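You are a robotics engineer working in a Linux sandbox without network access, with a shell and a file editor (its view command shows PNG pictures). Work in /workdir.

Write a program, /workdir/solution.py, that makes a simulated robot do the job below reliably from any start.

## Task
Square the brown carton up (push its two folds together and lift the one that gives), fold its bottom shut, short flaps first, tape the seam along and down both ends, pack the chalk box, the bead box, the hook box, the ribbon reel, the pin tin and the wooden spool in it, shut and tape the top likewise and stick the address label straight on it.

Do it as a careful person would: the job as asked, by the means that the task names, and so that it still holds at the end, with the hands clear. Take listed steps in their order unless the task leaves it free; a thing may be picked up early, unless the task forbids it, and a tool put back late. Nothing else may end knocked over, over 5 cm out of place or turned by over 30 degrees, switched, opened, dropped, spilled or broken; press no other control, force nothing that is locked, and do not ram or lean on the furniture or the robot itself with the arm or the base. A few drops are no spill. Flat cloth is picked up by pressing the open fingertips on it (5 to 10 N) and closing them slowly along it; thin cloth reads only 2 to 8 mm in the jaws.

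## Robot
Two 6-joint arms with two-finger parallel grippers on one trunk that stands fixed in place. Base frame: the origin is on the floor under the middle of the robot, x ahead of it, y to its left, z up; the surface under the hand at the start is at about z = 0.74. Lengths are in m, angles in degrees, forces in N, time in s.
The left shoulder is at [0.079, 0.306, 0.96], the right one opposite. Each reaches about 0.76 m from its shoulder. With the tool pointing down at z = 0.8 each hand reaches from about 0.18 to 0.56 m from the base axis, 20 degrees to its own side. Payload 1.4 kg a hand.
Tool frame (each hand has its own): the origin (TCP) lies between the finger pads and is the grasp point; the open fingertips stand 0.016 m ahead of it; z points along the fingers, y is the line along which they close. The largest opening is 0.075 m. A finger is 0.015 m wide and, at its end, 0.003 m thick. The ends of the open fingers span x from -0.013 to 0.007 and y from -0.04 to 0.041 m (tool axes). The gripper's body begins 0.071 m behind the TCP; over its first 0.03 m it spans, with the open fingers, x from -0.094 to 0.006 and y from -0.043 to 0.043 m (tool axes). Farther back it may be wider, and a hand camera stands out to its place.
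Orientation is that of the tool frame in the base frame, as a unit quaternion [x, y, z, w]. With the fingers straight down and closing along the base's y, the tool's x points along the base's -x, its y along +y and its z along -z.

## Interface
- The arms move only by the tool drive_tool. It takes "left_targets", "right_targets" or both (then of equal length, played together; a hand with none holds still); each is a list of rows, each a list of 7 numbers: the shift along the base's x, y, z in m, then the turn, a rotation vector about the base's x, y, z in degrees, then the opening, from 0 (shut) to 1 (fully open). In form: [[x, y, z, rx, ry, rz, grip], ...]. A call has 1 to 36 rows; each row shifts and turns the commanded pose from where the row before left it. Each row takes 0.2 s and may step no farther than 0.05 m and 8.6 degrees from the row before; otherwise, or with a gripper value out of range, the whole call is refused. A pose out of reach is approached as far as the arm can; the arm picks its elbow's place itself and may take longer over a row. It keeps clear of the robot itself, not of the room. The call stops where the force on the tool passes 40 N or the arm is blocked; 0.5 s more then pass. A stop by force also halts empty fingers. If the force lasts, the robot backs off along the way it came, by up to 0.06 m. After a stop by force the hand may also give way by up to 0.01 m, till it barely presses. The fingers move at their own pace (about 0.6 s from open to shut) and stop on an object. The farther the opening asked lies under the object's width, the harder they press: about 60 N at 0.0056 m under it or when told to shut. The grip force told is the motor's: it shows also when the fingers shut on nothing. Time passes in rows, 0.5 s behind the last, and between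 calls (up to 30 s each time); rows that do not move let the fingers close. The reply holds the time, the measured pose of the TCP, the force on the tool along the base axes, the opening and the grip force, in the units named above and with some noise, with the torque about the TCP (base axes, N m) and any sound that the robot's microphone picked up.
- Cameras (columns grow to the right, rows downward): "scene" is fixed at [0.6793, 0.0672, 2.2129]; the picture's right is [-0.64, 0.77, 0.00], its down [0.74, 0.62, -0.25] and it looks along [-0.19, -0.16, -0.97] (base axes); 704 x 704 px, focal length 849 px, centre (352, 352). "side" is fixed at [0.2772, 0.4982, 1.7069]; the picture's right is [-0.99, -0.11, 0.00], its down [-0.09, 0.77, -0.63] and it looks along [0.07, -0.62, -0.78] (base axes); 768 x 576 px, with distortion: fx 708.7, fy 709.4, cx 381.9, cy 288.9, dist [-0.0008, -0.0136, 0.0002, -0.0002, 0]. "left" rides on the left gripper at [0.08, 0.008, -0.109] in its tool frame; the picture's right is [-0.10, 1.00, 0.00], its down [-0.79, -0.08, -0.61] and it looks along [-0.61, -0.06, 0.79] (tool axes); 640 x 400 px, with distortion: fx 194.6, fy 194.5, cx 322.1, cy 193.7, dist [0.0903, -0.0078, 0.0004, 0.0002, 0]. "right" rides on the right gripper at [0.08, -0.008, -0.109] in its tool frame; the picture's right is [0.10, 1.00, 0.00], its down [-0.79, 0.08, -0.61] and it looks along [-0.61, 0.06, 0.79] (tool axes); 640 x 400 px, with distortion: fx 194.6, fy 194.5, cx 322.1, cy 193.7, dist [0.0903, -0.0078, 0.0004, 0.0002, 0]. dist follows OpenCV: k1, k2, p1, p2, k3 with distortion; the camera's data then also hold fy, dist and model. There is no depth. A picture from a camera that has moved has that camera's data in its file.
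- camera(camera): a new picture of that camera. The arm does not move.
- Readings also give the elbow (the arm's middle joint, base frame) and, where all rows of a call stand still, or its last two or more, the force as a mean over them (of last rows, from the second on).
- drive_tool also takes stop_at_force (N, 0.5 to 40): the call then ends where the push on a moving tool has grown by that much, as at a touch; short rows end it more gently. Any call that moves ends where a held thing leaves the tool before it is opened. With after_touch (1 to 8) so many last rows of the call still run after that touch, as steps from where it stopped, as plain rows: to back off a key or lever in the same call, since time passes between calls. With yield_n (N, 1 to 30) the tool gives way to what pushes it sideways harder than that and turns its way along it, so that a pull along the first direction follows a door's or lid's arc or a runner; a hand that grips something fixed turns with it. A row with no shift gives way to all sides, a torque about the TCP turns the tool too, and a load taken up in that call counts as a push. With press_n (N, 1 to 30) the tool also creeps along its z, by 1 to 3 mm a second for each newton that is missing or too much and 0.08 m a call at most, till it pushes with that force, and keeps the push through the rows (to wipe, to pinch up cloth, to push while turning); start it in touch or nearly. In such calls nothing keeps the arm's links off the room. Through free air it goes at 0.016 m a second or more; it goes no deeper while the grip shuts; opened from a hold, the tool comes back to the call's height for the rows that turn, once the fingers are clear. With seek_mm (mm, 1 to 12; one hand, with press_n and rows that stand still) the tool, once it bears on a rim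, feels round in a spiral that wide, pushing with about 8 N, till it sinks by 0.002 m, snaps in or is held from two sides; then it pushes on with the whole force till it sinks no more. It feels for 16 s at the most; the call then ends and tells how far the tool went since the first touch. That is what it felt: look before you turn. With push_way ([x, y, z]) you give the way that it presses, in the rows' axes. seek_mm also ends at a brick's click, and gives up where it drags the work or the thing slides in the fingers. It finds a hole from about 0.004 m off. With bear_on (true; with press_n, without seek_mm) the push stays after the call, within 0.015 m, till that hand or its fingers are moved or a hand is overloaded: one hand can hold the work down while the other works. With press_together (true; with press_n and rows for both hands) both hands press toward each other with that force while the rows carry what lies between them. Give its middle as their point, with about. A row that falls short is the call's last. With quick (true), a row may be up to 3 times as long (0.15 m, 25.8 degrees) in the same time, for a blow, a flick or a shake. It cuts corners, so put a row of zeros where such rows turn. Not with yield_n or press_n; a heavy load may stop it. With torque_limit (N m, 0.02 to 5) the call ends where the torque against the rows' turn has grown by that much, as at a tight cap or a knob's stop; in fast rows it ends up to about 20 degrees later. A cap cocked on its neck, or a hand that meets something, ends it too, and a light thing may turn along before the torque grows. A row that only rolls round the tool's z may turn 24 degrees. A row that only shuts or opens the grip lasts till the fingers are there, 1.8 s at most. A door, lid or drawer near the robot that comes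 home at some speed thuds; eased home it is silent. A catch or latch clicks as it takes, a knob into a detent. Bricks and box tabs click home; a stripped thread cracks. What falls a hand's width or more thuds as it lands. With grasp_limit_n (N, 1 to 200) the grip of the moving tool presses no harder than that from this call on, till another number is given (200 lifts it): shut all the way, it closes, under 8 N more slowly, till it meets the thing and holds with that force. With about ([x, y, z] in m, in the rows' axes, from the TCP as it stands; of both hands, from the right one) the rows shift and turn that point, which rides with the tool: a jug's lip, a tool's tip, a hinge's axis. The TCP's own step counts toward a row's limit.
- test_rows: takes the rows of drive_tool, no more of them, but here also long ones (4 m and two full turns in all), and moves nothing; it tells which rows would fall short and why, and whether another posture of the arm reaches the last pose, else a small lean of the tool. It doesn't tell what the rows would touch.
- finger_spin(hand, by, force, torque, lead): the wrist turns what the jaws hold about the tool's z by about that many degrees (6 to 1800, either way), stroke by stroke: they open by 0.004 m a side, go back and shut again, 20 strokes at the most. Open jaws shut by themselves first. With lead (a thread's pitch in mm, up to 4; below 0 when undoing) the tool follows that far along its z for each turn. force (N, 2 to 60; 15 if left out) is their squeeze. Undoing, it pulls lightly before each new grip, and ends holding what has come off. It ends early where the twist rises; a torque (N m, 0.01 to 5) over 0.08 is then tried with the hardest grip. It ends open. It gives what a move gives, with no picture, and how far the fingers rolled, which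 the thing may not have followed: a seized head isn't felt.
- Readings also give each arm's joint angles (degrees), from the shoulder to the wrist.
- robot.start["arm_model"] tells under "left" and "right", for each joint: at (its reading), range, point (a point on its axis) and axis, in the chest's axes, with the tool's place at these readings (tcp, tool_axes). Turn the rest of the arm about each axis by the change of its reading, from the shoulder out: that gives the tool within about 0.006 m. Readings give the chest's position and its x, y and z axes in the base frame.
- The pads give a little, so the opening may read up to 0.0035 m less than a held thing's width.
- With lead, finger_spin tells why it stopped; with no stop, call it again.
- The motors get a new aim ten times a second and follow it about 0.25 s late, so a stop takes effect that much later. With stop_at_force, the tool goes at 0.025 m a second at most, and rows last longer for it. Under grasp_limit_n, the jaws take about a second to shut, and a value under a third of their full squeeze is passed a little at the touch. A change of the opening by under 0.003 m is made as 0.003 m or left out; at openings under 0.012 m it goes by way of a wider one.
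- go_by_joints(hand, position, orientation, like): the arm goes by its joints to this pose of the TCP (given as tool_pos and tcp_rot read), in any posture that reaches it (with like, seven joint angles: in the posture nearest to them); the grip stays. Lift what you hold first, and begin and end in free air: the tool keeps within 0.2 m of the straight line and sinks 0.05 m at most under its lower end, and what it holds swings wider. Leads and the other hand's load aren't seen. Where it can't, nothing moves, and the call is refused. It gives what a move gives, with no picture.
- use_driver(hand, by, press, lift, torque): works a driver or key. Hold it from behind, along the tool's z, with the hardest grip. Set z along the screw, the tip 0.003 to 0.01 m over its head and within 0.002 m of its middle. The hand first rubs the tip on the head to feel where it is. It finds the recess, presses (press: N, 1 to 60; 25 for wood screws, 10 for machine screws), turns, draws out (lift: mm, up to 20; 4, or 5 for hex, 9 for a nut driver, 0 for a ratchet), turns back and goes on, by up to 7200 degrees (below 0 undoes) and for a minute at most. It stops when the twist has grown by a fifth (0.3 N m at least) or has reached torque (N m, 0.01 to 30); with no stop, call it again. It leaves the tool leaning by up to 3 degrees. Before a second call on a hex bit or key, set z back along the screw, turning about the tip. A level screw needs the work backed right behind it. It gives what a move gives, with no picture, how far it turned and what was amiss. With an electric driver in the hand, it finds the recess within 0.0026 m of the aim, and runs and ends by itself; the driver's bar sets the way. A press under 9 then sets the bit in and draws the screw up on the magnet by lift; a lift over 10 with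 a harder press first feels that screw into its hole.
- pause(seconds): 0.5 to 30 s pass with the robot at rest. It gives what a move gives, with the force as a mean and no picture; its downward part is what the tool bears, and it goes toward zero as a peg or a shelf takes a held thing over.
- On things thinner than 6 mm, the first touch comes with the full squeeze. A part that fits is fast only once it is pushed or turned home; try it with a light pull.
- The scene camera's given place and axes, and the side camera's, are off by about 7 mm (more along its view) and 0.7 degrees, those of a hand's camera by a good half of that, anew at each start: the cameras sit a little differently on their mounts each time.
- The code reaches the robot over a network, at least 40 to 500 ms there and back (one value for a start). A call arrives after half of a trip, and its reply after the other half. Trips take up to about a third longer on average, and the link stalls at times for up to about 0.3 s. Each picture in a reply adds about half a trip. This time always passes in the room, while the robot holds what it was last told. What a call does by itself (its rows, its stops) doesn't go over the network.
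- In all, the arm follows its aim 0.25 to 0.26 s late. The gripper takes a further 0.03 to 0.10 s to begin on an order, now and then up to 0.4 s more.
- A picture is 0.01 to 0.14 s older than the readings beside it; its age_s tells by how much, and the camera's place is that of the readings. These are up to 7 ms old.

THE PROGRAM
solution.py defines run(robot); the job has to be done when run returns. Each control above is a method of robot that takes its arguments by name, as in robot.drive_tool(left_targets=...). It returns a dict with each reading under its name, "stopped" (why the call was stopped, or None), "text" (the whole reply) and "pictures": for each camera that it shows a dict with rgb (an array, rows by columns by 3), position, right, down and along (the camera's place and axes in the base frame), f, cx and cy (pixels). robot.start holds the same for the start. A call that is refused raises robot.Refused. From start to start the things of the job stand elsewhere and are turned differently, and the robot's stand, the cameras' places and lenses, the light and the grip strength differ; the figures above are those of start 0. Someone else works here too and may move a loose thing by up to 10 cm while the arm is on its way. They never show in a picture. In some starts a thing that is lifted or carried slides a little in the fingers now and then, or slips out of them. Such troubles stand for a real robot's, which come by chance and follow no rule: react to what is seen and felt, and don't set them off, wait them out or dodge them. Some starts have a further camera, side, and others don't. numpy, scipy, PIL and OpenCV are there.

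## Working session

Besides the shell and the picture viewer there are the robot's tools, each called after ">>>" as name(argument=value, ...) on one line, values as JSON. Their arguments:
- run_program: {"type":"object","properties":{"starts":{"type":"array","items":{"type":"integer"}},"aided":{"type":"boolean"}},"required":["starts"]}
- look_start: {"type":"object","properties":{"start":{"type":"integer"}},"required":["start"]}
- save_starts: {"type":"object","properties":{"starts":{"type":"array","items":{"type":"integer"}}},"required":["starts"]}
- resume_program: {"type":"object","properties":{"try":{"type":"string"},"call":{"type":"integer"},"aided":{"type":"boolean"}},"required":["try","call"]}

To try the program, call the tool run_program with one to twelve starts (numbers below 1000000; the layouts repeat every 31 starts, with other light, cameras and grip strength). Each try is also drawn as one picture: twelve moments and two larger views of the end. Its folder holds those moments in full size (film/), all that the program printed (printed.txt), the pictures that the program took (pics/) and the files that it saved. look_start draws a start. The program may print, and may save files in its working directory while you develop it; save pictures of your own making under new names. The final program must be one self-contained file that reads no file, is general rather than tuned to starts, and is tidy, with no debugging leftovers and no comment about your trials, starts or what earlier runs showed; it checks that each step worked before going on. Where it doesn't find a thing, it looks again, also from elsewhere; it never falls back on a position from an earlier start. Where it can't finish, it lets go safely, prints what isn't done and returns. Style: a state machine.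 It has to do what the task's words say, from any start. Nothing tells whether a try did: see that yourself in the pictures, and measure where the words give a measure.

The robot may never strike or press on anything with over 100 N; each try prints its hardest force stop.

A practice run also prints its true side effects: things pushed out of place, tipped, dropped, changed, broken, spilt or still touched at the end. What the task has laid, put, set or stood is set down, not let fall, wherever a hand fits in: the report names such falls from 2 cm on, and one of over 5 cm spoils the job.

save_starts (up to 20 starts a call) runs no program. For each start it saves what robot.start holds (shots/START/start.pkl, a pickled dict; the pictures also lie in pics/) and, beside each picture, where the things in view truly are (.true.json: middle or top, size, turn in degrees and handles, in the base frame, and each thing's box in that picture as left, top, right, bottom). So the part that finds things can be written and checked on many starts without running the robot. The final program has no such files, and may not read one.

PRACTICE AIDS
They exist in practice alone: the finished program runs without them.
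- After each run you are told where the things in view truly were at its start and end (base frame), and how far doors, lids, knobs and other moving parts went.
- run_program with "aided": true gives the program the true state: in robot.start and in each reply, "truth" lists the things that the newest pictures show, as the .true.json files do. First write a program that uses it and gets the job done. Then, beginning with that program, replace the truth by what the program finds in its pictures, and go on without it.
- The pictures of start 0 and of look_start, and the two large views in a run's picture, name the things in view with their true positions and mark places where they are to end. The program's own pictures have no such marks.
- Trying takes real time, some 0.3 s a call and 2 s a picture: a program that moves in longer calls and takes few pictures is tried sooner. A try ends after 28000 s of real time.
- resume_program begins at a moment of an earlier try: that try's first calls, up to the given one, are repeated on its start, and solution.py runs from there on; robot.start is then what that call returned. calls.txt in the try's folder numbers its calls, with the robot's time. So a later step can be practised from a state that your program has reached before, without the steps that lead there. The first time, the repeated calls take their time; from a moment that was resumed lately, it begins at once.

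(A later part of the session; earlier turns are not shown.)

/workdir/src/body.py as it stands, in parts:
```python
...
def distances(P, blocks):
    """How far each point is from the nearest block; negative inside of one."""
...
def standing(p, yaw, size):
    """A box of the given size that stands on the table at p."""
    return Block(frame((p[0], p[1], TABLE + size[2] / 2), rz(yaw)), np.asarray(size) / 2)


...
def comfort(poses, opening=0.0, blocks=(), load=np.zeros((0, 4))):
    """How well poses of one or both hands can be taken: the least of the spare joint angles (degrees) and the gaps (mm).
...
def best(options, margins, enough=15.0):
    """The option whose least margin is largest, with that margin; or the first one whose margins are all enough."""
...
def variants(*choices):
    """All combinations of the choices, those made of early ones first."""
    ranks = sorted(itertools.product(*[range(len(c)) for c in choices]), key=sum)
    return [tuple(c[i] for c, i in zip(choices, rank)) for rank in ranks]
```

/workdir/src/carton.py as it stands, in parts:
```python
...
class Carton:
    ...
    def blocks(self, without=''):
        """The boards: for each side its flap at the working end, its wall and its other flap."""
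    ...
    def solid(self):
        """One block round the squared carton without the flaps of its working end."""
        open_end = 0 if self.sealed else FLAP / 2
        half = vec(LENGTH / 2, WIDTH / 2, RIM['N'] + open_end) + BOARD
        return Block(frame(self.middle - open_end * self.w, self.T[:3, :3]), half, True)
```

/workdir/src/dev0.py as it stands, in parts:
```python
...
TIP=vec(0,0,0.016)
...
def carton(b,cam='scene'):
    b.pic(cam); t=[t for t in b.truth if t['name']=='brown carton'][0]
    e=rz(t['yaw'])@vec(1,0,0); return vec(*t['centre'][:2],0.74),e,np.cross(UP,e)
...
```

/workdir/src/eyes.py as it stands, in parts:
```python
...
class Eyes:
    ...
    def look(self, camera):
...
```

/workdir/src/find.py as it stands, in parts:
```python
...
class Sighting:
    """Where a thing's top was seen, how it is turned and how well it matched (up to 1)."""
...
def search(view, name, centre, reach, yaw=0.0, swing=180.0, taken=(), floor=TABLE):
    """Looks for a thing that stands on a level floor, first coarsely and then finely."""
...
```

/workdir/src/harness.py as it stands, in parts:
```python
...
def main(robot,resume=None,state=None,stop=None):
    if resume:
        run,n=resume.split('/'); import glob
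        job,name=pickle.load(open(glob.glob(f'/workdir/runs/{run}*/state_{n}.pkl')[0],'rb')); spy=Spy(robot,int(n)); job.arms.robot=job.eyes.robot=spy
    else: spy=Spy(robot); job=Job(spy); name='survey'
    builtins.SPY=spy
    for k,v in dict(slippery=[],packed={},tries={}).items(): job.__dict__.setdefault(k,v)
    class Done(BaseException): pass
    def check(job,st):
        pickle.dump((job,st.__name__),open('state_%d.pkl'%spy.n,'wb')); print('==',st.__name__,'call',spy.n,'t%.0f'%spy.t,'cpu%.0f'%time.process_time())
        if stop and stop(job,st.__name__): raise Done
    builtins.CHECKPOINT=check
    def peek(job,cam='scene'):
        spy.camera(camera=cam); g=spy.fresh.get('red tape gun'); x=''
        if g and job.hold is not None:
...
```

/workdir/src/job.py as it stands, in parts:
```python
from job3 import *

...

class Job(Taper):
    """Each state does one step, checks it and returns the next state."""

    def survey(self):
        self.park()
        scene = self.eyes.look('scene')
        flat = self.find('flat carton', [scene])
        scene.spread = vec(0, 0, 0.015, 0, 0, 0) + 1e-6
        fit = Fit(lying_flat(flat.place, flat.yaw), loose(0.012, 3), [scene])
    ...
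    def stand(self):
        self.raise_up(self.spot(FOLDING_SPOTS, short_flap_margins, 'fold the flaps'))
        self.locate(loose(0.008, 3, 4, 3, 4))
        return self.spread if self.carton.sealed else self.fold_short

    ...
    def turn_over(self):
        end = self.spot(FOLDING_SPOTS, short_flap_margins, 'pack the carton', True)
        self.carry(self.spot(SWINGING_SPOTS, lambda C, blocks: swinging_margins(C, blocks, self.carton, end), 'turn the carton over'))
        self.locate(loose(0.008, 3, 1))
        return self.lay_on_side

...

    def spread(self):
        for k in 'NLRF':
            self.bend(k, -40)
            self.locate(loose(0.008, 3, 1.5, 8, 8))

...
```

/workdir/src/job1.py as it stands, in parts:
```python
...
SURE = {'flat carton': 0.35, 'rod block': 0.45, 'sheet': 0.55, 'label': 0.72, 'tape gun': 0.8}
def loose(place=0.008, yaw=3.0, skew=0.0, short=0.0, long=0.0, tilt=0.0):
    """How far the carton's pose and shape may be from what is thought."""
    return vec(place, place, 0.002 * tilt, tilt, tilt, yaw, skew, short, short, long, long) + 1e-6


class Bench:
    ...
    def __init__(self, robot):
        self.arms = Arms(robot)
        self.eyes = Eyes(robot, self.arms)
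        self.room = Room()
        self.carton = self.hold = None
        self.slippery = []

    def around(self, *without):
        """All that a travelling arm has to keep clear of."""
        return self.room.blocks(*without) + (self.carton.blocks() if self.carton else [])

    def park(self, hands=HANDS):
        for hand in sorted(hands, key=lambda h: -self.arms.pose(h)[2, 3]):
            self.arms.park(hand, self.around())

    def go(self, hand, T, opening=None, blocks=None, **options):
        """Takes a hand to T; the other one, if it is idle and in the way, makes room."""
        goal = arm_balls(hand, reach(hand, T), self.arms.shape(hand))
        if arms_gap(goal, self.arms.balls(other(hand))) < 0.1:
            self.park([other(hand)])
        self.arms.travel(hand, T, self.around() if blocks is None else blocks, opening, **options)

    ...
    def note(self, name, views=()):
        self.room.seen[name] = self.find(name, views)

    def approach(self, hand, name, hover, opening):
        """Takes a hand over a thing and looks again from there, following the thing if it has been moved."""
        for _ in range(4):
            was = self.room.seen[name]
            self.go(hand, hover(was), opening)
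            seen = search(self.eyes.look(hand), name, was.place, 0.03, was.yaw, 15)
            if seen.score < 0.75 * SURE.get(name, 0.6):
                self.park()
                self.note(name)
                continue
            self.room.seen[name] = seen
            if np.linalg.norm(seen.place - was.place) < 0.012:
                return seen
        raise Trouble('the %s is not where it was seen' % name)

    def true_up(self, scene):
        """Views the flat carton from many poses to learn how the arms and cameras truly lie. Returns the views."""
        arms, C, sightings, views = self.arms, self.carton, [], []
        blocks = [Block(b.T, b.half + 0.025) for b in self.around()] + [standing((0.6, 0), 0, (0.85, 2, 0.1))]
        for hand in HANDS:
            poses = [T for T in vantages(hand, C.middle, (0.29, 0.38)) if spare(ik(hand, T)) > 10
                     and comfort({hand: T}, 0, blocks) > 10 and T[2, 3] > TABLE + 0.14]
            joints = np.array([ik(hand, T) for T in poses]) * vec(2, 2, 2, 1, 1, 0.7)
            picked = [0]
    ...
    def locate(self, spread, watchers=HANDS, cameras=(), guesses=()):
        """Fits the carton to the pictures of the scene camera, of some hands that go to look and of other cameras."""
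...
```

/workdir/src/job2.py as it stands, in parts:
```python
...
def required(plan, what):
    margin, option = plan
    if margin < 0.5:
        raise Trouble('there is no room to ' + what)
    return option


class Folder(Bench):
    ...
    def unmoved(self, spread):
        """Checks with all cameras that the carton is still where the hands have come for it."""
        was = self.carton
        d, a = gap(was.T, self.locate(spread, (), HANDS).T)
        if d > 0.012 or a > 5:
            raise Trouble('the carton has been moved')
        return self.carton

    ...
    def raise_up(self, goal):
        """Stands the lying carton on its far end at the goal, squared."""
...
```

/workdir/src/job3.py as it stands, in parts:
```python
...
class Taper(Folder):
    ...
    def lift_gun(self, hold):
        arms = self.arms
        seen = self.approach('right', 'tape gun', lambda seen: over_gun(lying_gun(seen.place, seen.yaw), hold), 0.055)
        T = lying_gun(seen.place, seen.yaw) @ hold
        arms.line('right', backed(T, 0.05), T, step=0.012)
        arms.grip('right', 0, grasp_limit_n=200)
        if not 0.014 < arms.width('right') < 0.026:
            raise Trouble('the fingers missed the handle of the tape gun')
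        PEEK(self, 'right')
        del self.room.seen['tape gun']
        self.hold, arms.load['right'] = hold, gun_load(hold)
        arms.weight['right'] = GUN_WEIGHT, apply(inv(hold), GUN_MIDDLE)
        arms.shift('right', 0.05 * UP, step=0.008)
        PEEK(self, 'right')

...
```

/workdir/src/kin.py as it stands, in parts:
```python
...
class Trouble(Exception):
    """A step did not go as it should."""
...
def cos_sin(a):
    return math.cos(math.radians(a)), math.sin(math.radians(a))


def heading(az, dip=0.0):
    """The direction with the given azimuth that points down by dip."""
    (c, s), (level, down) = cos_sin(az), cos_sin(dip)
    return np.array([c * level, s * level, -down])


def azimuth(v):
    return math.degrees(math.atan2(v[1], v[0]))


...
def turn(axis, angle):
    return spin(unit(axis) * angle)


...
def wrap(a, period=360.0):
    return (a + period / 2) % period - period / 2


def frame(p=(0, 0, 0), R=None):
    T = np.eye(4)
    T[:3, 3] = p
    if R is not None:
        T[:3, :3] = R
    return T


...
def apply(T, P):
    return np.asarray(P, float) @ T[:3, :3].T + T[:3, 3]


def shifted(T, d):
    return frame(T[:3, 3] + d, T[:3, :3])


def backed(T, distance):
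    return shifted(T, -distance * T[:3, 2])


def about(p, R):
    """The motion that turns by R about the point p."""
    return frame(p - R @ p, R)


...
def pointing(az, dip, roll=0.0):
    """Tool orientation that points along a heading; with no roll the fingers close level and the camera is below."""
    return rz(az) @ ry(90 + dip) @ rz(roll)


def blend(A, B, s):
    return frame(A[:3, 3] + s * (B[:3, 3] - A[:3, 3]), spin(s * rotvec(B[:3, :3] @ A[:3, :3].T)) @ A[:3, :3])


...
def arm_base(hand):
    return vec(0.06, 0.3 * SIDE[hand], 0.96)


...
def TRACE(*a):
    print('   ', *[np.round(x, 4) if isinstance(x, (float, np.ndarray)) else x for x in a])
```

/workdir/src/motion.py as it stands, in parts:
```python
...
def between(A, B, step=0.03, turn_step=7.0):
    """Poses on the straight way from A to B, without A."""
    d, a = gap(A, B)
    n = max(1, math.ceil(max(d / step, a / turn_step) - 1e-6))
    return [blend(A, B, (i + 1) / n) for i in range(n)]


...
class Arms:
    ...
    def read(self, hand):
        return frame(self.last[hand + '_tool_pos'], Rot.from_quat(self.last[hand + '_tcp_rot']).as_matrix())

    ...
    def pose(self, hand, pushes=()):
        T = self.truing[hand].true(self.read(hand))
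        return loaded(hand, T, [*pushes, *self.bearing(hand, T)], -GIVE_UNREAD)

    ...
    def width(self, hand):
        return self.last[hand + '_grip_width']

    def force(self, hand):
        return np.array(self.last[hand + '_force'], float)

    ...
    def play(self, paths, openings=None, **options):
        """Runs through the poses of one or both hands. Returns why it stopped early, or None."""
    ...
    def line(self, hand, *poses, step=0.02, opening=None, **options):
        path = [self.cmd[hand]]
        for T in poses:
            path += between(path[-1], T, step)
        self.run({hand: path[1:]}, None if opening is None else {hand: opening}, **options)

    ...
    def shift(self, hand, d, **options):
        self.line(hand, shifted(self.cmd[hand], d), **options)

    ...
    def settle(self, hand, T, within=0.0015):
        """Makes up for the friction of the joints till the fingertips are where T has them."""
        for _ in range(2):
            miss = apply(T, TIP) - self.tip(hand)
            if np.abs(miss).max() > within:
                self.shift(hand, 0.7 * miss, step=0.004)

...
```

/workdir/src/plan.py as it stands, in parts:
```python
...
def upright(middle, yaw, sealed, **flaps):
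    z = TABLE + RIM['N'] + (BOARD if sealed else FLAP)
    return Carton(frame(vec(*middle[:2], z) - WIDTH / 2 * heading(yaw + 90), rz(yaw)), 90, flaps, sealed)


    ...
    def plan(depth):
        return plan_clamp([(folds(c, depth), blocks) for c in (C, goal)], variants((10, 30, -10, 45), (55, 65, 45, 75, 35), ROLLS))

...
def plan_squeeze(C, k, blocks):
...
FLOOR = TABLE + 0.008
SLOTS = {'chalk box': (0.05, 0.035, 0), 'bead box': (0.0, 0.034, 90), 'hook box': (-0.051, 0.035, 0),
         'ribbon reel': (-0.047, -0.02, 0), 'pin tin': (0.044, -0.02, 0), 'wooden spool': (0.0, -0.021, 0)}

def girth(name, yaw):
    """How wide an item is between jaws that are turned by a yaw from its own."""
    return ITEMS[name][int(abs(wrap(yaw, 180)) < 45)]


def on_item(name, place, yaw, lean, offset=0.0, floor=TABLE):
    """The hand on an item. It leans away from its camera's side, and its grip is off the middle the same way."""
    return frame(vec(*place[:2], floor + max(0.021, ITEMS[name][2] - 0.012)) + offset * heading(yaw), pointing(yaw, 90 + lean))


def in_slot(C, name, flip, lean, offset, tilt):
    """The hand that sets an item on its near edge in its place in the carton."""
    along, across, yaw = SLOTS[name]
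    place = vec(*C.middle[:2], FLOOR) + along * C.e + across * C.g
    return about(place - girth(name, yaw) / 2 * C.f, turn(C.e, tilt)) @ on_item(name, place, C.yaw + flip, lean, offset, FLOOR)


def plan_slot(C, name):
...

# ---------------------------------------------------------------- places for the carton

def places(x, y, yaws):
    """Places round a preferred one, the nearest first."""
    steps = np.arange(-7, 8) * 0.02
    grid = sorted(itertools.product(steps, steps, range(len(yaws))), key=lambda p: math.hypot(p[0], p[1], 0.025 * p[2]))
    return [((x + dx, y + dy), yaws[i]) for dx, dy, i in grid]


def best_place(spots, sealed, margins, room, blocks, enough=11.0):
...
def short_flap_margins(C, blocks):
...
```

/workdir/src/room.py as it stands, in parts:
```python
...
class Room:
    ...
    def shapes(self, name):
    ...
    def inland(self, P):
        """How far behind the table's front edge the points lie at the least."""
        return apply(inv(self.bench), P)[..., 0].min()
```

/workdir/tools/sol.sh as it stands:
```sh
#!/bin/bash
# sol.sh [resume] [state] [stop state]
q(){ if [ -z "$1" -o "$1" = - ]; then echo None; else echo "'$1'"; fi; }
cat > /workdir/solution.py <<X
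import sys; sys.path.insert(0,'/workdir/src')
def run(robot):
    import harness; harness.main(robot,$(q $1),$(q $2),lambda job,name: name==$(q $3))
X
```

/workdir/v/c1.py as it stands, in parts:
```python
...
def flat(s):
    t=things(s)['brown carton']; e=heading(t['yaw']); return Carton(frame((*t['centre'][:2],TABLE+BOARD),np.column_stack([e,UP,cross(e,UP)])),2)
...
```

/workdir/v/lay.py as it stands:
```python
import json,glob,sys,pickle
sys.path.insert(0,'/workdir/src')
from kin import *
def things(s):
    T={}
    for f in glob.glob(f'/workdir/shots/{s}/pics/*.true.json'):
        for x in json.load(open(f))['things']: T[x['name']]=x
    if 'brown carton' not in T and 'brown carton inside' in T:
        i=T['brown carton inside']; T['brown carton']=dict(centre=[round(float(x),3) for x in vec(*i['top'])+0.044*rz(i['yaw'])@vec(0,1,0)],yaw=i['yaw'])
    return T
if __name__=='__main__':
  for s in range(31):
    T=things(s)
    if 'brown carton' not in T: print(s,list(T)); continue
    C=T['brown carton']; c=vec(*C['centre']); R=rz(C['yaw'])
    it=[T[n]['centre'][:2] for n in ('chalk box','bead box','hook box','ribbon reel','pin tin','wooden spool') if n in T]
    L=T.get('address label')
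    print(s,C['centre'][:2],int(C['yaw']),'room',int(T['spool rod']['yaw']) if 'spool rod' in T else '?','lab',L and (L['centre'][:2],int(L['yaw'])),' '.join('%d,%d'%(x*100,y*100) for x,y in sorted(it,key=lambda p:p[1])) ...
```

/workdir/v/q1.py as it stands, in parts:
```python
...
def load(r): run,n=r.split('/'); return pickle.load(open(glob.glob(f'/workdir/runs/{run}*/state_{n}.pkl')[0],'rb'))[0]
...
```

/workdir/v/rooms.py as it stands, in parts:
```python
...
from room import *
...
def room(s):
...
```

```bash
cd /workdir; python - <<'E'
p='/workdir/src/plan.py'; s=open(p).read()
a=s.index('# ---------------------------------------------------------------- places for the carton')
s=s[:a]+'''def plan_grip(hand, name, place, yaw, quarter, lean, blocks, offset=0.0):
    """The best yaw for a hand on an item that stands on the table; quarter is that of the jaws on a box."""
    def margins(turned):
        T = on_item(name, place, turned, lean, offset)
        return (comfort({hand: shifted(T, up * UP)}, girth(name, quarter) + 0.018, blocks) for up in (0, 0.07))

    if STENCILS[name].period:
        return best((yaw + quarter, yaw + quarter + 180), margins)
    return best(azimuth(place - arm_base(hand)) + np.array(sorted(range(-105, 106, 15), key=abs)), margins)


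def plan_relay(name, seen, wanted, room, blocks):
    """How a hand puts an item where it is wanted: the hand, the jaws' quarter, its lean and two yaws, and the item's spot."""
    takes = {}
    for way in variants(HANDS, (0, 90) if STENCILS[name].period else [0], (0, -15, 15, -30, 30, -42, 40, -52)):
        takes[way] = plan_grip(way[0], name, seen.place, seen.yaw, *way[1:], blocks)
    least = min(10, max(margin for margin, _ in takes.values())) - 2
    ways, puts = [way for way in takes if takes[way][0] > least][:6], {}

    def margins(spot):
        place, yaw = vec(*spot[0], TABLE + 0.01), spot[1]
        yield 1000 * (min(distances(place[None], blocks)[0], room.inland(place)) - STENCILS[name].radius - 0.01)
        yield wanted(place, yaw)[0] - 3
        margin, way = best(ways, lambda way: [plan_grip(way[0], name, place, yaw, *way[1:], blocks)[0]], 10)
        puts[spot] = *way, takes[way][1], plan_grip(way[0], name, place, yaw, *way[1:], blocks)[1], spot
        yield min(margin, takes[way][0])

    margin, spot = best(places(0.36, 0.02, range(0, STENCILS[name].period or 1, 30)), margins, least)
    return margin, puts.get(spot)


def packing_margins(C, blocks):
    for k in 'LR':
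        yield plan_squeeze(C, k, blocks)[0] + 5
    yield plan_slot(C, 'pin tin')[0] + 6
    yield from short_flap_margins(C, blocks)


'''+s[a:]
s+="PACKING_SPOTS = places(0.44, -0.22, (-72, -78, -66))\n"
open(p,'w').write(s)
E
cat > v/p6.py <<'E'
from rooms import *
from plan import *
P=pickle.load(open('p3.pkl','rb'))
for s in map(int,sys.argv[1:]) if sys.argv[1:] else range(31):
    t=time.time(); R=room(s); G=P[s][3]; R.seen['tape gun']=Sighting(1,G[:3,3]+0.028*UP,azimuth(G[:3,0]))
    m,C=best_place(PACKING_SPOTS,True,packing_margins,R,R.blocks()); C=C.but(skew=92.6)
    print('%2d %d (%.2f %.2f %d)'%(s,m,*C.middle[:2],C.yaw),end=' ')
    for n in ITEMS:
        if n not in R.seen: print(n[:4],'unseen',end='|'); continue
        _,(flip,lean,off,tilt)=plan_slot(C,n); B=R.blocks(n)+C.blocks(); S=R.seen[n]
        want=lambda place,yaw: plan_grip('right',n,place,yaw,SLOTS[n][2],lean,B,off)
        m=want(S.place,S.yaw)[0]
        if m>5: print(n[:2],'D%d'%m,end='|')
        else:
            m,o=plan_relay(n,S,want,R,B); print(n[:2],'%s%d%s'%(o and o[0][0],m,' !!(%.2f %.2f)'%tuple(S.place[:2]) if m<3 else ''),end='|')
        del R.seen[n]
    print(' %.0fs'%(time.time()-t))
E
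cd v; python p6.py
```

```text
 0 11 (0.44 -0.22 -72) ch D16|be l1 !!(0.38 -0.07)|ho l8|ri D20|pi D22|wo D20| 1s
 1 11 (0.48 -0.22 -78) ch D13|be l11|ho r-18 !!(0.72 -0.18)|ri D17|pi l13|wo l0 !!(0.69 0.13)| 1s
 2 11 (0.46 -0.22 -72) ch l11|be l11|ho l11|ri l11|pi l14|wo D16| 1s
 3 11 (0.44 -0.18 -72) ch l8|be l10|ho l8|ri l18|pi l-2 !!(0.62 0.29)|wo l11| 1s
 4 11 (0.44 -0.22 -72) ch l9|be D28|ho l10|ri D18|pi l20|wo l16| 1s
 5 11 (0.44 -0.22 -72) ch l15|be l8|ho l8|ri l19|pi D16|wo r16| 1s
 6 11 (0.44 -0.22 -72) ch l8|be l7|ho l8|ri l17|pi l20|wo l16| 1s
 7 11 (0.44 -0.22 -72) ch l8|be l15|ho l8|ri D23|pi l22|wo l9| 1s
 8 11 (0.46 -0.22 -78) ch l9|be l13|ho l11|ri l18|pi l13|wo l11| 1s
 9 11 (0.46 -0.22 -78) ch l6|be r9|ho l9|ri l13|pi l14|wo D18| 1s
10 11 (0.44 -0.22 -72) ch l9|be D12|ho l8|ri D19|pi l16|wo l8| 1s
11 11 (0.44 -0.22 -72) ch l-1 !!(0.64 0.08)|be l15|ho l8|ri l18|pi l13|wo l-2 !!(0.58 0.32)| 1s
12 11 (0.44 -0.22 -72) ch l8|be l8|ho l9|ri l11|pi D26|wo l16| 1s
13 11 (0.44 -0.20 -72) ch l8|be l11|ho l8|ri l16|pi l16|wo l0 !!(0.62 0.26)| 1s
14 11 (0.44 -0.22 -72) ch l8|be l5|ho l8|ri D23|pi l17|wo r8| 1s
15 11 (0.42 -0.24 -72) ch l10|be D27|ho r-9 !!(0.52 -0.12)|ri D16|pi l13|wo D19| 1s
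16 11 (0.44 -0.22 -72) ch D5|be D9|ho l8|ri l22|pi l15|wo l16| 1s
17 11 (0.46 -0.22 -72) ch l9|be l11|ho r-68 !!(0.69 -0.03)|ri l8|pi r9|wo l12| 1s
18 11 (0.44 -0.22 -72) ch D5|be l8|ho D12|ri l17|pi l22|wo l16| 1s
19 11 (0.44 -0.22 -72) ch l9|be D17|ho l13|ri l20|pi D15|wo l16| 1s
20 11 (0.38 -0.30 -78) ch l8|be r16|ho l12|ri D15|pi D21|wo l10| 2s
21 11 (0.44 -0.22 -72) ch D11|be r-14 !!(0.63 -0.05)|ho l2 !!(0.58 0.15)|ri D20|pi l22|wo D23| 1s
22 11 (0.44 -0.22 -72) ch D7|be l-8 !!(0.55 0.21)|ho l8|ri l15|pi D19|wo r12| 1s
23 11 (0.44 -0.22 -72) ch l14|be r-3 !!(0.57 -0.03)|ho l8|ri D15|pi D16|wo l14| 1s
24 11 (0.44 -0.22 -72) ch l8|be l14|ho l10|ri l17|pi D16|wo l15| 1s
25 11 (0.44 -0.18 -72) ch l8|be l10|ho l12|ri l21|pi l0 !!(0.68 0.05)|wo l11| 1s
26 11 (0.44 -0.22 -72) ch l1 !!(0.56 0.17)|be l1 !!(0.67 0.03)|ho l9|ri l17|pi D22|wo l14| 1s
27 11 (0.40 -0.26 -72) ch r11|be r-25 !!(0.62 -0.08)|ho D7|ri D17|pi l15|wo l16| 1s
28 11 (0.44 -0.22 -72) ch l10|be D6|ho l8|ri l23|pi l22|wo r8| 1s
29 11 (0.44 -0.22 -72) ch l9|be l10|ho r9|ri D24|pi D16|wo l15| 1s
30 11 (0.42 -0.18 -72) ch D12|be l8|ho l8|ri l12|pi l10|wo l11| 1s
```

```bash
cd /workdir; cat > v/p7.py <<'E'
from rooms import *
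from plan import *
P=pickle.load(open('p3.pkl','rb'))
N={n[:2]:n for n in ITEMS}
def grip(n,S,yaw,lean,tilt):
    T=on_item(n,S.place,yaw,lean); return about(T[:3,3],turn(heading(yaw),tilt))@T
ims=[]
for s,k in [(0,'be'),(1,'ho'),(1,'wo'),(3,'pi'),(11,'ch'),(11,'wo'),(13,'wo'),(15,'ho'),(17,'ho'),(21,'be'),(21,'ho'),(22,'be'),(23,'be'),(25,'pi'),(26,'ch'),(26,'be'),(27,'be')]:
    n=N[k]; R=room(s); G=P[s][3]; R.seen['tape gun']=Sighting(1,G[:3,3]+0.028*UP,azimuth(G[:3,0]))
    m,C=best_place(PACKING_SPOTS,True,packing_margins,R,R.blocks()); S=R.seen[n]
    print(s,k,S.place[:2],round(wrap(S.yaw,180)),end=': ')
    for B in (R.blocks(n)+C.blocks(),R.blocks(n),[]):
        yaws=[S.yaw+q+d for q in (0,90,180,270) for d in (0,-10,10)] if STENCILS[n].period else range(0,360,15)
        m,o=best(variants(HANDS,yaws,(0,-15,15,-30,30,-42,-52),(0,-12,12,-24,24)),lambda o:[comfort({o[0]:grip(n,S,*o[1:])},girth(n,o[1]-S.yaw)+0.018,B)-0.1*abs(o[3])],99)
        print('%.0f %s%d l%d t%d'%(m,o[0][0],wrap(o[1]-S.yaw),*o[2:]),end=' | ')
    print()
    im=np.full((300,330,3),255,np.uint8)
    def px(P): return np.int32(np.column_stack([165-(P[:,1]+0.05)*300,290-P[:,0]*300]))
    for b,c in [(b,(0,0,0)) for b in R.blocks(n)]+[(C.solid(),(0,120,200))]+[(b,(0,0,255)) for b in R.shapes(n)]:
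        cv2.polylines(im,[cv2.convexHull(px(apply(b.T,np.array(list(itertools.product((1,-1),repeat=3)))*b.half)))],True,c)
    for h in HANDS: cv2.circle(im,tuple(map(int,px(arm_base(h)[None])[0])),4,(255,0,0),-1)
    cv2.putText(im,'%d %s'%(s,k),(130,290),0,0.6,(0,0,0)); ims.append(im)
ims+=[ims[0]*0]*(20-len(ims)); cv2.imwrite('a.png',np.vstack([np.hstack(ims[i:i+5]) for i in range(0,20,5)]))
E
cd v; rm -f a.png; python p7.py
```

```text
0 be [ 0.376 -0.071] -85: 23 r-100 l-42 t-24 | 62 r-100 l-15 t0 | 66 r-80 l-15 t0 | 
1 ho [ 0.719 -0.178] -69: -11 r-80 l-52 t12 | 13 r-80 l-42 t-24 | 13 r-80 l-42 t-24 | 
1 wo [0.687 0.133] 1: 5 l-136 l30 t24 | 5 l-136 l30 t24 | 30 l-61 l-42 t24 | 
3 pi [0.624 0.286] -8: 4 l98 l0 t24 | 4 l98 l0 t24 | 50 l-142 l-30 t-24 | 
11 ch [0.635 0.079] -32: 22 l90 l-42 t-24 | 22 l90 l-42 t-24 | 30 l80 l-30 t-24 | 
11 wo [0.577 0.321] -61: 9 l-29 l0 t24 | 9 l-29 l0 t24 | 63 l91 l-30 t-12 | 
13 wo [0.616 0.263] -76: 1 l-44 l-42 t-24 | 1 l-44 l-42 t-24 | 58 l-59 l-30 t-24 | 
15 ho [ 0.515 -0.117] 87: 7 r10 l-30 t12 | 46 r-10 l-30 t-24 | 58 r-10 l-15 t-12 | 
17 ho [ 0.689 -0.026] 0: -1 r170 l-42 t24 | -1 r170 l-42 t24 | 0 r-170 l-52 t0 | 
21 be [ 0.631 -0.053] 7: 23 r-90 l-30 t-24 | 28 r-100 l-30 t-24 | 28 r-100 l-30 t-24 | 
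21 ho [0.579 0.151] 12: 11 l-10 l-30 t12 | 11 l-10 l-30 t12 | 55 l0 l-30 t-12 | 
22 be [0.551 0.206] -1: 2 l80 l-15 t0 | 2 l80 l-15 t0 | 59 l-170 l-30 t0 | 
23 be [ 0.57  -0.027] -14: 28 r-180 l-15 t24 | 38 r-80 l-30 t-24 | 51 r-80 l-30 t-24 | 
25 pi [0.681 0.046] 29: 17 l166 l-42 t-24 | 17 l166 l-42 t-24 | 17 l166 l-42 t-24 | 
26 ch [0.561 0.165] -84: 25 l90 l-30 t12 | 25 l90 l-30 t12 | 58 l80 l-30 t0 | 
26 be [0.672 0.031] -25: 6 l170 l-42 t24 | 6 l170 l-42 t24 | 6 l170 l-42 t24 | 
27 be [ 0.617 -0.08 ] 79: 3 r-100 l-15 t24 | 3 r-100 l-15 t24 | 42 r-10 l-30 t-24 | 
```

View /workdir/v/a.png

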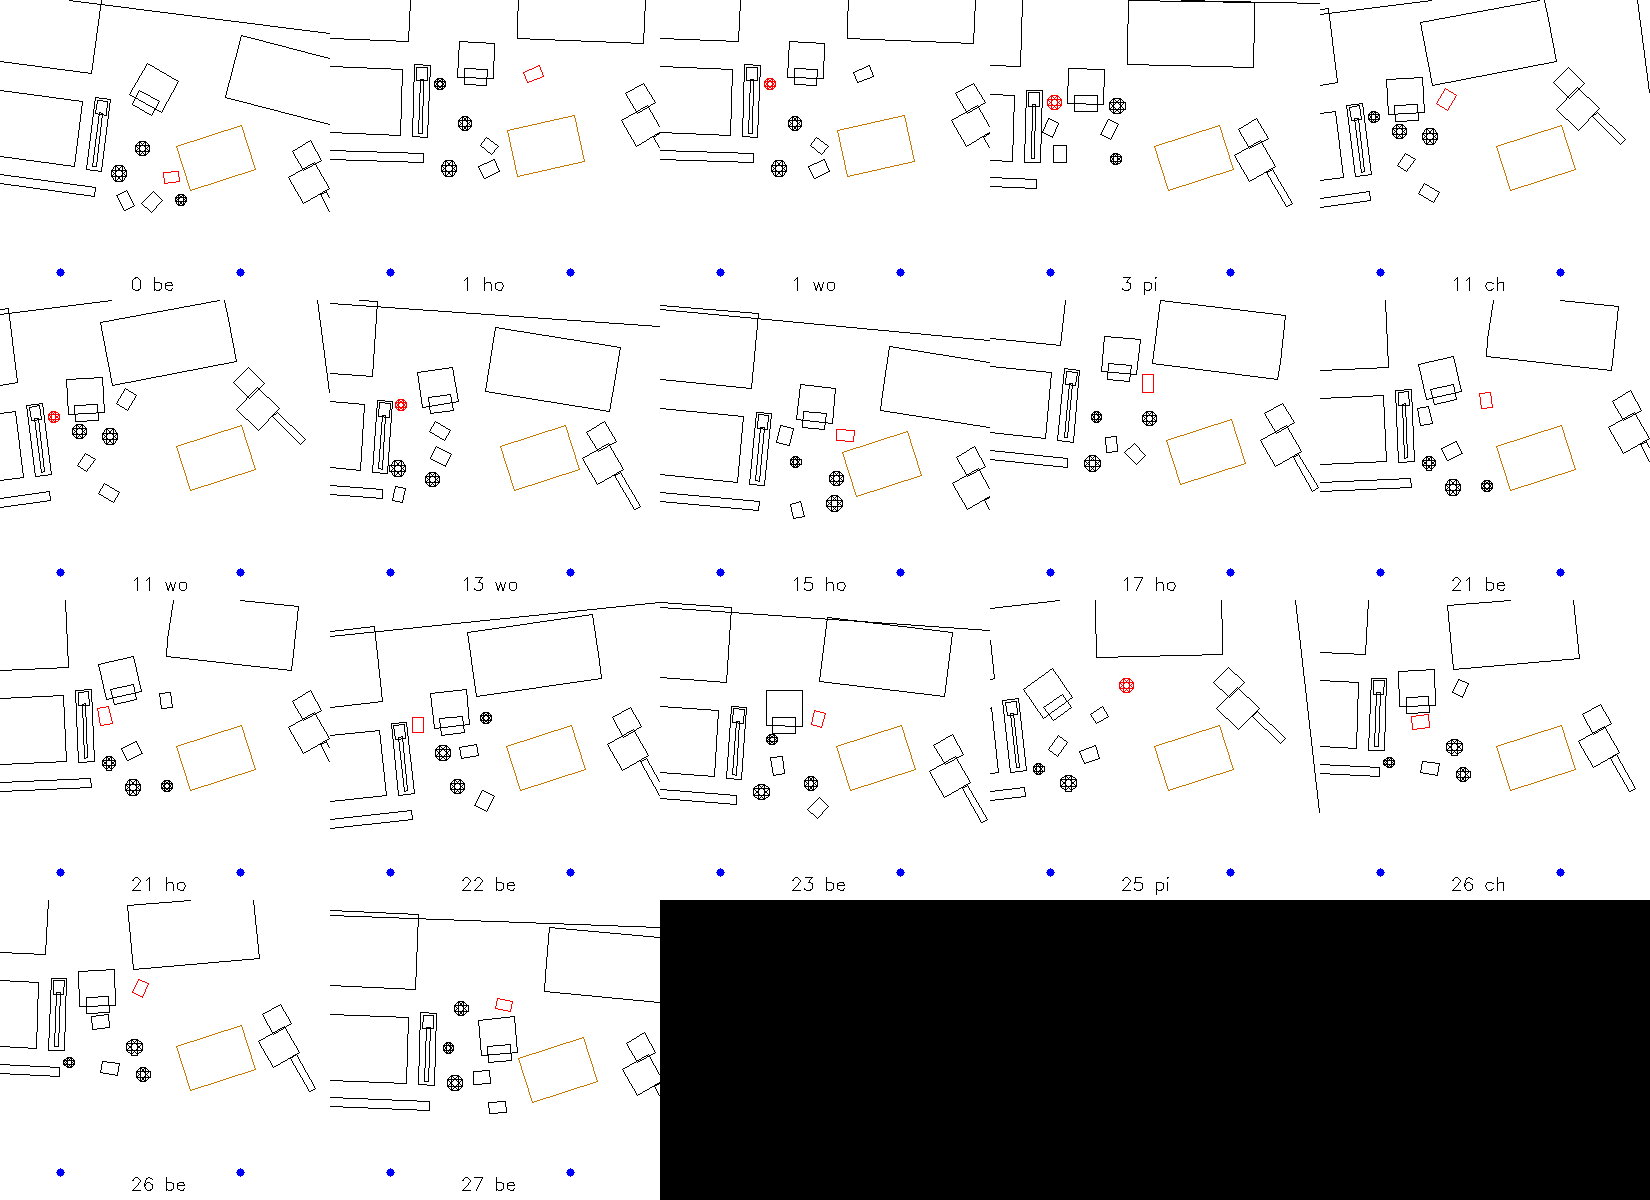

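```bash
cd /workdir; python - <<'E'
p='/workdir/src/plan.py'; s=open(p).read()
a=s.index('def on_item'); b=s.index('def in_slot')
s=s[:a]+'''def gape(name, yaw):
    """How far the jaws open to take an item that they are turned against by a yaw."""
    c, s = cos_sin(abs(wrap(yaw, 90)) if STENCILS[name].period else 0)
    return (girth(name, yaw) + 0.018 * s) / c + 0.018


def on_item(name, place, yaw, lean, offset=0.0, tilt=0.0, floor=TABLE):
    """The hand on an item. It leans away from its camera's side, and its grip is off the middle the same way."""
    R = rz(yaw) @ rx(tilt) @ pointing(0, 90 + lean)
    lowest = min((R @ (x, y, TIP[2]))[2] for x in (-0.008, 0.008) for y in (-0.032, 0.032))
    return frame(vec(*place[:2], floor + max(0.004 - lowest, ITEMS[name][2] - 0.014)) + offset * heading(yaw), R)


'''+s[b:]
s=s.replace("lean, offset, FLOOR)","lean, offset, 0, FLOOR)")
a=s.index('def plan_grip'); b=s.index('def packing_margins')
s=s[:a]+'''def grip_margins(hand, T, opening, blocks):
    return (comfort({hand: pose}, opening, blocks) for pose in (T, over_item(T)))


def over_item(T):
    return shifted(backed(T, 0.03), 0.05 * UP)


def plan_grip(hand, name, place, yaw, quarter, slant, blocks):
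    """The best yaw for a hand with a given slant on an item on the table; quarter is that of the jaws on a box."""
    if STENCILS[name].period:
        yaws = yaw + quarter + vec(0, 180)
    else:
        yaws = azimuth(place - arm_base(hand)) + vec(*sorted(range(-105, 106, 15), key=abs))
    return best(yaws, lambda turned: grip_margins(hand, on_item(name, place, turned, *slant), gape(name, quarter), blocks))


def plan_take(name, seen, blocks):
    """The plainest way for either hand to take an item: the hand, its yaw against the item's and its slant."""
    def margins(option):
        hand, yaw, slant = option
        opening, cost = gape(name, yaw), 0.15 * abs(slant[2]) + 300 * (gape(name, yaw) - gape(name, 0))
        yield 3000 * (OPEN + 0.006 - opening)
        for margin in grip_margins(hand, on_item(name, seen.place, seen.yaw + yaw, *slant), opening, blocks):
            yield min(margin, 12 + 0.1 * margin - cost)

    most = min(28, 750 * ITEMS[name][2])
    options = variants(HANDS, (0, 180, 90, -90), (0, 15, -15, 28, -28, 45), (0, -15, 15, -30, 30, -42, -54), (0, 0.5, -0.5, 1, -1))
    return best([(hand, quarter + askew, (lean, 0, share * most)) for hand, quarter, askew, lean, share in options], margins, 12)


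def plan_put(name, take, wanted, room, blocks):
    """Where the hand that has taken an item puts it, if possible so that it lies as wanted, and the hand's pose there."""
    hand, yaw, (lean, _, tilt) = take
    quarter, slant = yaw - wrap(yaw, 90), (lean, 0, tilt / 2)

    def margins(spot):
        yield 1000 * (min(distances(spot.place[None], blocks)[0], room.inland(spot.place)) - STENCILS[name].radius - 0.015)
        yield max(wanted(spot)[0] - 4, 2)
        yield plan_grip(hand, name, spot.place, spot.yaw, quarter, slant, blocks)[0]

    spots = places(0.36, 0.04, range(0, STENCILS[name].period or 1, 30))
    margin, spot = best((Sighting(1.0, vec(*p, TABLE + 0.01), turned) for p, turned in spots), margins, 12)
    turned = plan_grip(hand, name, spot.place, spot.yaw, quarter, slant, blocks)[1]
    return margin, (spot, on_item(name, spot.place, turned, *slant))


def plan_packing(C, name, blocks):
    """How an item goes into the carton, and a function that plans the right hand's grip on it where it is seen."""
    option = plan_slot(C, name)[1]
    return option, lambda seen: plan_grip('right', name, seen.place, seen.yaw, SLOTS[name][2], option[1:3], blocks)


'''+s[b:]
s+="WORK_ZONE = standing((0.56, -0.25), 12, (0.52, 0.4, 0.05))\n"
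open(p,'w').write(s)
E
cat > v/p6.py <<'E'
from rooms import *
from plan import *
P=pickle.load(open('p3.pkl','rb'))
def relay(R,n,want,B,B2):
    S=R.seen[n]; m,take=plan_take(n,S,B); m2,(spot,T)=plan_put(n,take,want,R,B2); R.seen[n]=spot
    print('%s %s%d,%d%s'%(n[:2],take[0][0],m,m2,' !!(%.2f %.2f)%s'%(*S.place[:2],take[1:]) if m<5 else ''),end='|')
def cleared(s):
    R=room(s); C=upright(*PACKING_SPOTS[0],True)
    for n in ITEMS:
        if distances(R.seen[n].place[None],[WORK_ZONE])[0]<0:
            B=R.blocks(n)+flat(s).blocks(); B2=B+C.blocks()+[WORK_ZONE]; relay(R,n,plan_packing(C,n,B2)[1],B,B2)
    return R
if __name__=='__main__':
  for s in map(int,sys.argv[1:]) if sys.argv[1:] else range(31):
    t=time.time(); R=cleared(s); G=P[s][3]; R.seen['tape gun']=Sighting(1,G[:3,3]+0.028*UP,azimuth(G[:3,0]))
    m,C=best_place(PACKING_SPOTS,True,packing_margins,R,R.blocks()); C=C.but(skew=92.6)
    print('#%2d %d (%.2f %.2f %d)'%(s,m,*C.middle[:2],C.yaw),end=' ')
    for n in ITEMS:
        B=R.blocks(n)+C.blocks(); o,want=plan_packing(C,n,B)
        for k in range(3):
            if want(R.seen[n])[0]>6: break
            relay(R,n,want,B,B)
        del R.seen[n]
    print(' %.0fs'%(time.time()-t))
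E
cd v; python p6.py
```

```text
wo l13,14|# 0 11 (0.44 -0.22 -72) ch r14,11|be r9,17|ho l13,9|pi l14,15| 1s
ho r1,-2 !!(0.72 -0.18)(208, (-54, 0, 15.0))|# 1 11 (0.48 -0.22 -78) be l12,5|ho l15,12|pi l12,13|wo l8,15| 2s
# 2 11 (0.46 -0.22 -72) ch l13,18|be l12,13|ho l13,17|ri l16,14|pi l13,12| 1s
# 3 11 (0.44 -0.18 -72) ch l14,9|be l9,19|ho l13,18|ri l13,17|pi l10,16|wo l13,12| 1s
# 4 11 (0.44 -0.22 -72) ch l12,14|ho l12,12|pi l13,12|wo l13,14| 1s
wo r12,14|# 5 11 (0.44 -0.22 -72) ch l15,11|be l12,12|ho l14,12|ri l15,12|pi l14,13| 1s
# 6 11 (0.44 -0.22 -72) ch l14,14|be l11,13|ho l13,17|ri l16,13|pi l14,12|wo l14,14| 1s
# 7 11 (0.44 -0.22 -72) ch r15,12|be l14,12|ho l12,12|pi l13,12|wo l12,14| 1s
# 8 11 (0.46 -0.22 -78) ch l14,17|be l12,15|ho l15,18|ri l15,12|pi l13,15|wo r13,13| 1s
# 9 11 (0.46 -0.22 -78) ch l15,2|ch l16,2|ch l16,2|be r13,12|ho l14,13|ri l14,20|pi l14,13| 1s
wo l13,13|#10 11 (0.44 -0.22 -72) ch l14,2|ch l14,2|ch l14,2|ho l13,13|pi l13,15| 1s
#11 11 (0.44 -0.22 -72) ch l10,14|be l15,12|ho l15,16|ri l12,17|pi l12,12|wo l9,14| 1s
#12 11 (0.44 -0.22 -72) ch l14,6|be l12,11|ho r10,13|ri l12,15|wo l15,14| 1s
#13 11 (0.44 -0.20 -72) ch l15,14|be l14,16|ho l13,13|ri l13,16|pi l14,16|wo l8,14| 1s
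wo r10,14|#14 11 (0.44 -0.22 -72) ch l14,5|be l11,15|ho l12,6|pi l13,12| 1s
ho r13,7|pi l15,11|#15 11 (0.44 -0.22 -72) ch l12,3| 1s
#16 11 (0.44 -0.22 -72) ch l14,10|ho l13,15|ri l13,17|pi l14,12|wo l13,14| 1s
ho r1,-2 !!(0.69 -0.03)(165, (-54, 0, 15.0))|#17 11 (0.46 -0.22 -72) ch l12,2|ch l13,2|ch l13,2|be l15,9|ho l15,13|ri l15,19|pi r13,22|wo l12,13| 1s
#18 11 (0.44 -0.22 -72) ch r13,17|be l12,12|ri l15,17|pi l13,12|wo l14,14| 1s
#19 11 (0.44 -0.22 -72) ch l15,12|ho r14,12|ri l13,17|wo l12,14| 1s
be r14,19|wo r15,13|#20 11 (0.44 -0.24 -72) ch l11,10|ho l13,13| 1s
be r14,4|#21 11 (0.44 -0.22 -72) be l13,12|ho l11,11|pi l13,18| 1s
#22 11 (0.44 -0.22 -72) ch r14,15|be l0,12 !!(0.55 0.21)(-105, (-42, 0, -25.500000000000004))|ho l14,13|ri l13,17|wo r12,14| 1s
#23 11 (0.44 -0.22 -72) ch r13,13|be r11,15|ho l13,12|wo l13,14| 1s
#24 11 (0.44 -0.22 -72) ch l14,9|be l15,13|ho l12,12|ri l16,13|wo l12,14| 1s
#25 11 (0.44 -0.18 -72) ch l14,12|be l12,12|ho l13,12|ri l15,17|pi l10,16|wo l13,16| 1s
#26 11 (0.44 -0.22 -72) ch l10,2|ch l13,2|ch l13,2|be l7,2|ho l15,11|ri l15,13|wo l13,14| 1s
be r3,14 !!(0.62 -0.08)(-90, (-15, 0, 25.500000000000004))|#27 11 (0.40 -0.26 -72) ch l12,10|pi l13,15|wo l13,14| 1s
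wo r14,13|#28 11 (0.44 -0.22 -72) ch l15,5|ho l13,13|ri l12,17|pi l12,12| 1s
ho r13,11|#29 11 (0.44 -0.22 -72) ch l15,0|ch l14,0|ch l14,0|be l13,4|wo l13,14| 1s
#30 11 (0.42 -0.18 -72) be l16,14|ho l16,12|ri l12,16|pi l9,17|wo l14,12| 1s
```

```bash
cd /workdir; python - <<'E'
p='/workdir/src/plan.py'; s=open(p).read()
a=s.index("    most = min(28"); b=s.index('def plan_put')
s=s[:a]+'''    most = min(28, 750 * ITEMS[name][2])
    options = variants(HANDS, (0, 180, 90, -90), (0, 15, -15, 28, -28, 45), (0, -15, 15, -30, 30, -42, -50), (0, 0.5, -0.5, 1, -1))
    options = [(hand, quarter + askew, (lean, 0, share * most)) for hand, quarter, askew, lean, share in options]
    for step in (7, 5, 3, 2):
        hand, yaw, (lean, _, tilt) = best(options, margins, 12)[1]
        options = [(hand, yaw + a, (lean + b, 0, np.clip(tilt + c, -most, most))) for a, b, c in variants(*[(0, step, -step)] * 3)]
    return best(options, margins, 12)


'''+s[b:]
s=s.replace("STENCILS[name].radius - 0.015)","STENCILS[name].radius - 0.002)").replace("STENCILS[name].period or 1, 30))","STENCILS[name].period or 1, 20))")
a=s.index("SLOTS = "); b=s.index("def girth")
s=s[:a]+'''ALONG = {'chalk box': 0.05, 'pin tin': 0.044, 'bead box': 0.0, 'wooden spool': 0.0, 'hook box': -0.051, 'ribbon reel': -0.047}
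FAR_ROW, NEAR_ROW = 0.035, -0.02


def crosswise(name):
    """How the jaws are turned against an item that is packed."""
    return 90 * (ALONG[name] == 0)


'''+s[b:]
a=s.index("def in_slot"); b=s.index("def grip_margins")
s=s[:a]+'''def in_slot(C, name, row, flip, lean, offset, tilt):
    """The hand that sets an item on its near edge in its place in the carton."""
    place = vec(*C.middle[:2], FLOOR) + ALONG[name] * C.e + row * C.g
    edge = place - girth(name, crosswise(name)) / 2 * C.f
    return about(edge, turn(C.e, tilt)) @ on_item(name, place, C.yaw + flip, lean, offset, 0, FLOOR)


def plan_slot(C, name, row):
    walls, opening, boxy = C.blocks(), girth(name, crosswise(name)) + 0.008, STENCILS[name].period and ALONG[name]

    def margins(option):
        T = in_slot(C, name, *option)
        yield comfort({'right': T}, opening, walls) + 5
        yield comfort({'right': shifted(T, 0.19 * UP)}, opening, walls)

    flips = [180 * (ALONG[name] > 0)] if ALONG[name] else [0, 180]
    return best(variants([row], flips, range(0, 34, 2), (0, 0.005, 0.01) if boxy else [0], range(0, 30, 3)), margins)


'''+s[b:]
s=s.replace("def plan_packing(C, name, blocks):","def plan_packing(C, name, row, blocks):").replace("plan_slot(C, name)[1]","plan_slot(C, name, row)[1]").replace("SLOTS[name][2], option[1:3]","crosswise(name), option[2:4]").replace("plan_slot(C, 'pin tin')","plan_slot(C, 'pin tin', NEAR_ROW)")
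open(p,'w').write(s)
E
sed -i 's/plan_packing(C,n,/plan_packing(C,n,FAR_ROW,/g' v/p6.py; cd v; python p6.py | grep -E '!!|,[0-3-][|0-9]?\|' | grep -E '!!|,-?[0-3]\|'
```

```text
ho r5,2|# 1 11 (0.48 -0.22 -78) be l12,7|ho l14,11|pi l12,18|wo l9,12| 2s
#22 11 (0.44 -0.22 -72) ch r14,12|be l2,17 !!(0.55 0.21)(-109, (-41, 0, np.float64(-18.500000000000004)))|ho l14,13|ri l13,13|wo r12,14| 1s
ho r13,11|#29 11 (0.44 -0.22 -72) ch l15,2|ch l12,8|be l13,4|wo l13,14| 1s
```

```bash
cd /workdir; cat > src/job4.py <<'E'
from job3 import *


# ---------------------------------------------------------------- handling the items

ITEM_FORCE, OVER_RIM = 15, 0.2


class Packer(Taper):
    """The moves that take an item, put it elsewhere on the table or set it into the carton."""

    def lift_item(self, name, hand, yaw, slant):
        def grip(seen):
            return on_item(name, seen.place, seen.yaw + yaw, *slant)

        arms, opening = self.arms, min(OPEN, gape(name, yaw))
        TRACE('lift', name, hand, yaw, slant)
        T = grip(self.approach(hand, name, lambda seen: over_item(grip(seen)), opening))
        arms.line(hand, blend(over_item(T), T, 0.45), step=0.012)
        arms.settle(hand, arms.cmd[hand])
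        arms.shift(hand, 0.55 * (T - over_item(T))[:3, 3], step=0.008)
        arms.grip(hand, 0, grasp_limit_n=ITEM_FORCE)
        TRACE('width', arms.width(hand), (arms.pose(hand) - T)[:3, 3])
        if not girth(name, yaw) - 0.006 < arms.width(hand) < opening - 0.004:
            raise Trouble('the fingers missed the ' + name)
        del self.room.seen[name]
        self.held, arms.load[hand] = (hand, name), np.array([[0, 0, 0.004, STENCILS[name].radius]])
        arms.line(hand, shifted(T, 0.015 * UP), over_item(T), step=0.012)

    def release(self, hand, by):
        self.held, self.arms.load[hand] = None, NO_LOAD
        self.arms.grip(hand, min(OPEN, self.arms.width(hand) + by))

    def put_item(self, spot, T):
        (hand, name), arms = self.held, self.arms
        self.go(hand, shifted(T, 0.05 * UP), step=0.028)
        arms.line(hand, shifted(T, 0.015 * UP), step=0.012)
        arms.play({hand: between(arms.cmd[hand], T, 0.004)}, stop_at_force=6)
        self.room.seen[name] = Sighting(1.0, vec(*spot.place[:2], TABLE + ITEMS[name][2]), spot.yaw)
        self.release(hand, 0.018)
        arms.line(hand, over_item(T), step=0.015)

    def set_inside(self, option):
        (hand, name), arms = self.held, self.arms
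        self.go(hand, shifted(in_slot(self.carton, name, *option), OVER_RIM * UP), step=0.028)
        T = in_slot(self.unmoved(loose(0.005, 2)), name, *option)
        arms.line(hand, shifted(T, OVER_RIM * UP), shifted(T, 0.12 * UP), step=0.012)
        arms.settle(hand, arms.cmd[hand])
        stop = arms.play({hand: between(arms.cmd[hand], shifted(arms.cmd[hand], -0.121 * UP), 0.005)}, stop_at_force=8)
        TRACE('inside', option, (arms.pose(hand) - T)[:3, 3] @ self.carton.T[:3, :3], arms.force(hand), stop)
        PEEK(self, hand)
        if arms.pose(hand)[2, 3] > T[2, 3] + 0.016:
            arms.shift(hand, (T[2, 3] + OVER_RIM - arms.cmd[hand][2, 3]) * UP, step=0.012)
            raise Trouble('the hand does not get into the carton')
        self.packed.append(name)
        self.release(hand, 0.012)
        arms.shift(hand, OVER_RIM * UP, step=0.012)
E
python - <<'E'
p='/workdir/src/job1.py'; s=open(p).read()
a=s.index('    def approach'); b=s.index('    def true_up')
s=s[:a]+'''    def approach(self, hand, name, hover, opening):
        """Takes a hand over a thing and checks from there that it has not been moved."""
        was = self.room.seen[name]
        self.go(hand, hover(was), opening)
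        seen = self.room.seen[name] = search(self.eyes.look(hand), name, was.place, 0.03, was.yaw, 30)
        if seen.score < 0.75 * SURE.get(name, 0.6):
            self.room.seen[name] = was
            self.park()
            self.note(name)
        elif np.linalg.norm(seen.place - was.place) < 0.014 and abs(seen.yaw - was.yaw) < 12:
            return seen
        raise Trouble('the %s is not where it was seen' % name)

'''+s[b:]
s=s.replace("self.carton = self.hold = None\n        self.slippery = []","self.carton = self.hold = self.held = None\n        self.slippery, self.packed = [], []")
open(p,'w').write(s)
p='/workdir/src/job.py'; s=open(p).read()
s=s.replace('from job3','from job4').replace('Job(Taper)','Job(Packer)')
s=s.replace("""        self.raise_up(self.spot(FOLDING_SPOTS, short_flap_margins, 'fold the flaps'))
""","""        if self.carton.sealed:
            self.raise_up(self.spot(PACKING_SPOTS, packing_margins, 'pack the carton'))
        else:
            self.raise_up(self.spot(FOLDING_SPOTS, short_flap_margins, 'fold the flaps'))
""").replace("self.spot(FOLDING_SPOTS, short_flap_margins, 'pack the carton', True)","self.spot(PACKING_SPOTS, packing_margins, 'pack the carton', True)").replace("self.spread if","self.fetch if")
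a=s.index('    def spread'); b=s.index('    def run')
s=s[:a]+'''    def row(self, name):
        beside = [n for n in self.packed if np.sign(ALONG[n]) == np.sign(ALONG[name])]
        return NEAR_ROW if beside else FAR_ROW

    def fetch(self):
        """Takes the next item as it has to go into the carton, or first puts it where it can be taken so."""
        waiting = [name for name in ITEMS if name not in self.packed]
        if not waiting:
            return self.fold_short
        C, relays = self.locate(loose(0.008, 3), (), HANDS), []
        for name in waiting:
            seen, blocks = self.room.seen[name], self.around(name)
            self.slot, wanted = plan_packing(C, name, self.row(name), blocks)
            margin, yaw = wanted(seen)
            if margin > 4:
                self.lift_item(name, 'right', yaw - seen.yaw, self.slot[2:4])
                return self.stow
            margin, take = plan_take(name, seen, blocks)
            further, put = plan_put(name, take, wanted, self.room, blocks)
            relays.append((min(margin + 3, further), (name, take, put)))
            if relays[-1][0] > 2.5:
                break
        name, take, put = required(max(relays, key=lambda r: r[0]), 'take an item')
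        self.lift_item(name, *take)
        self.put_item(*put)
        return self.fetch

    def stow(self):
        if self.held:
            self.set_inside(self.slot)
        return self.fetch

'''+s[b:]
open(p,'w').write(s)
p='/workdir/src/harness.py'; s=open(p).read()
s=s.replace("packed={},","packed=[],held=None,")
open(p,'w').write(s)
E
tools/sol.sh 082_start16/283 - fold_short
```

```text
(no output)
```

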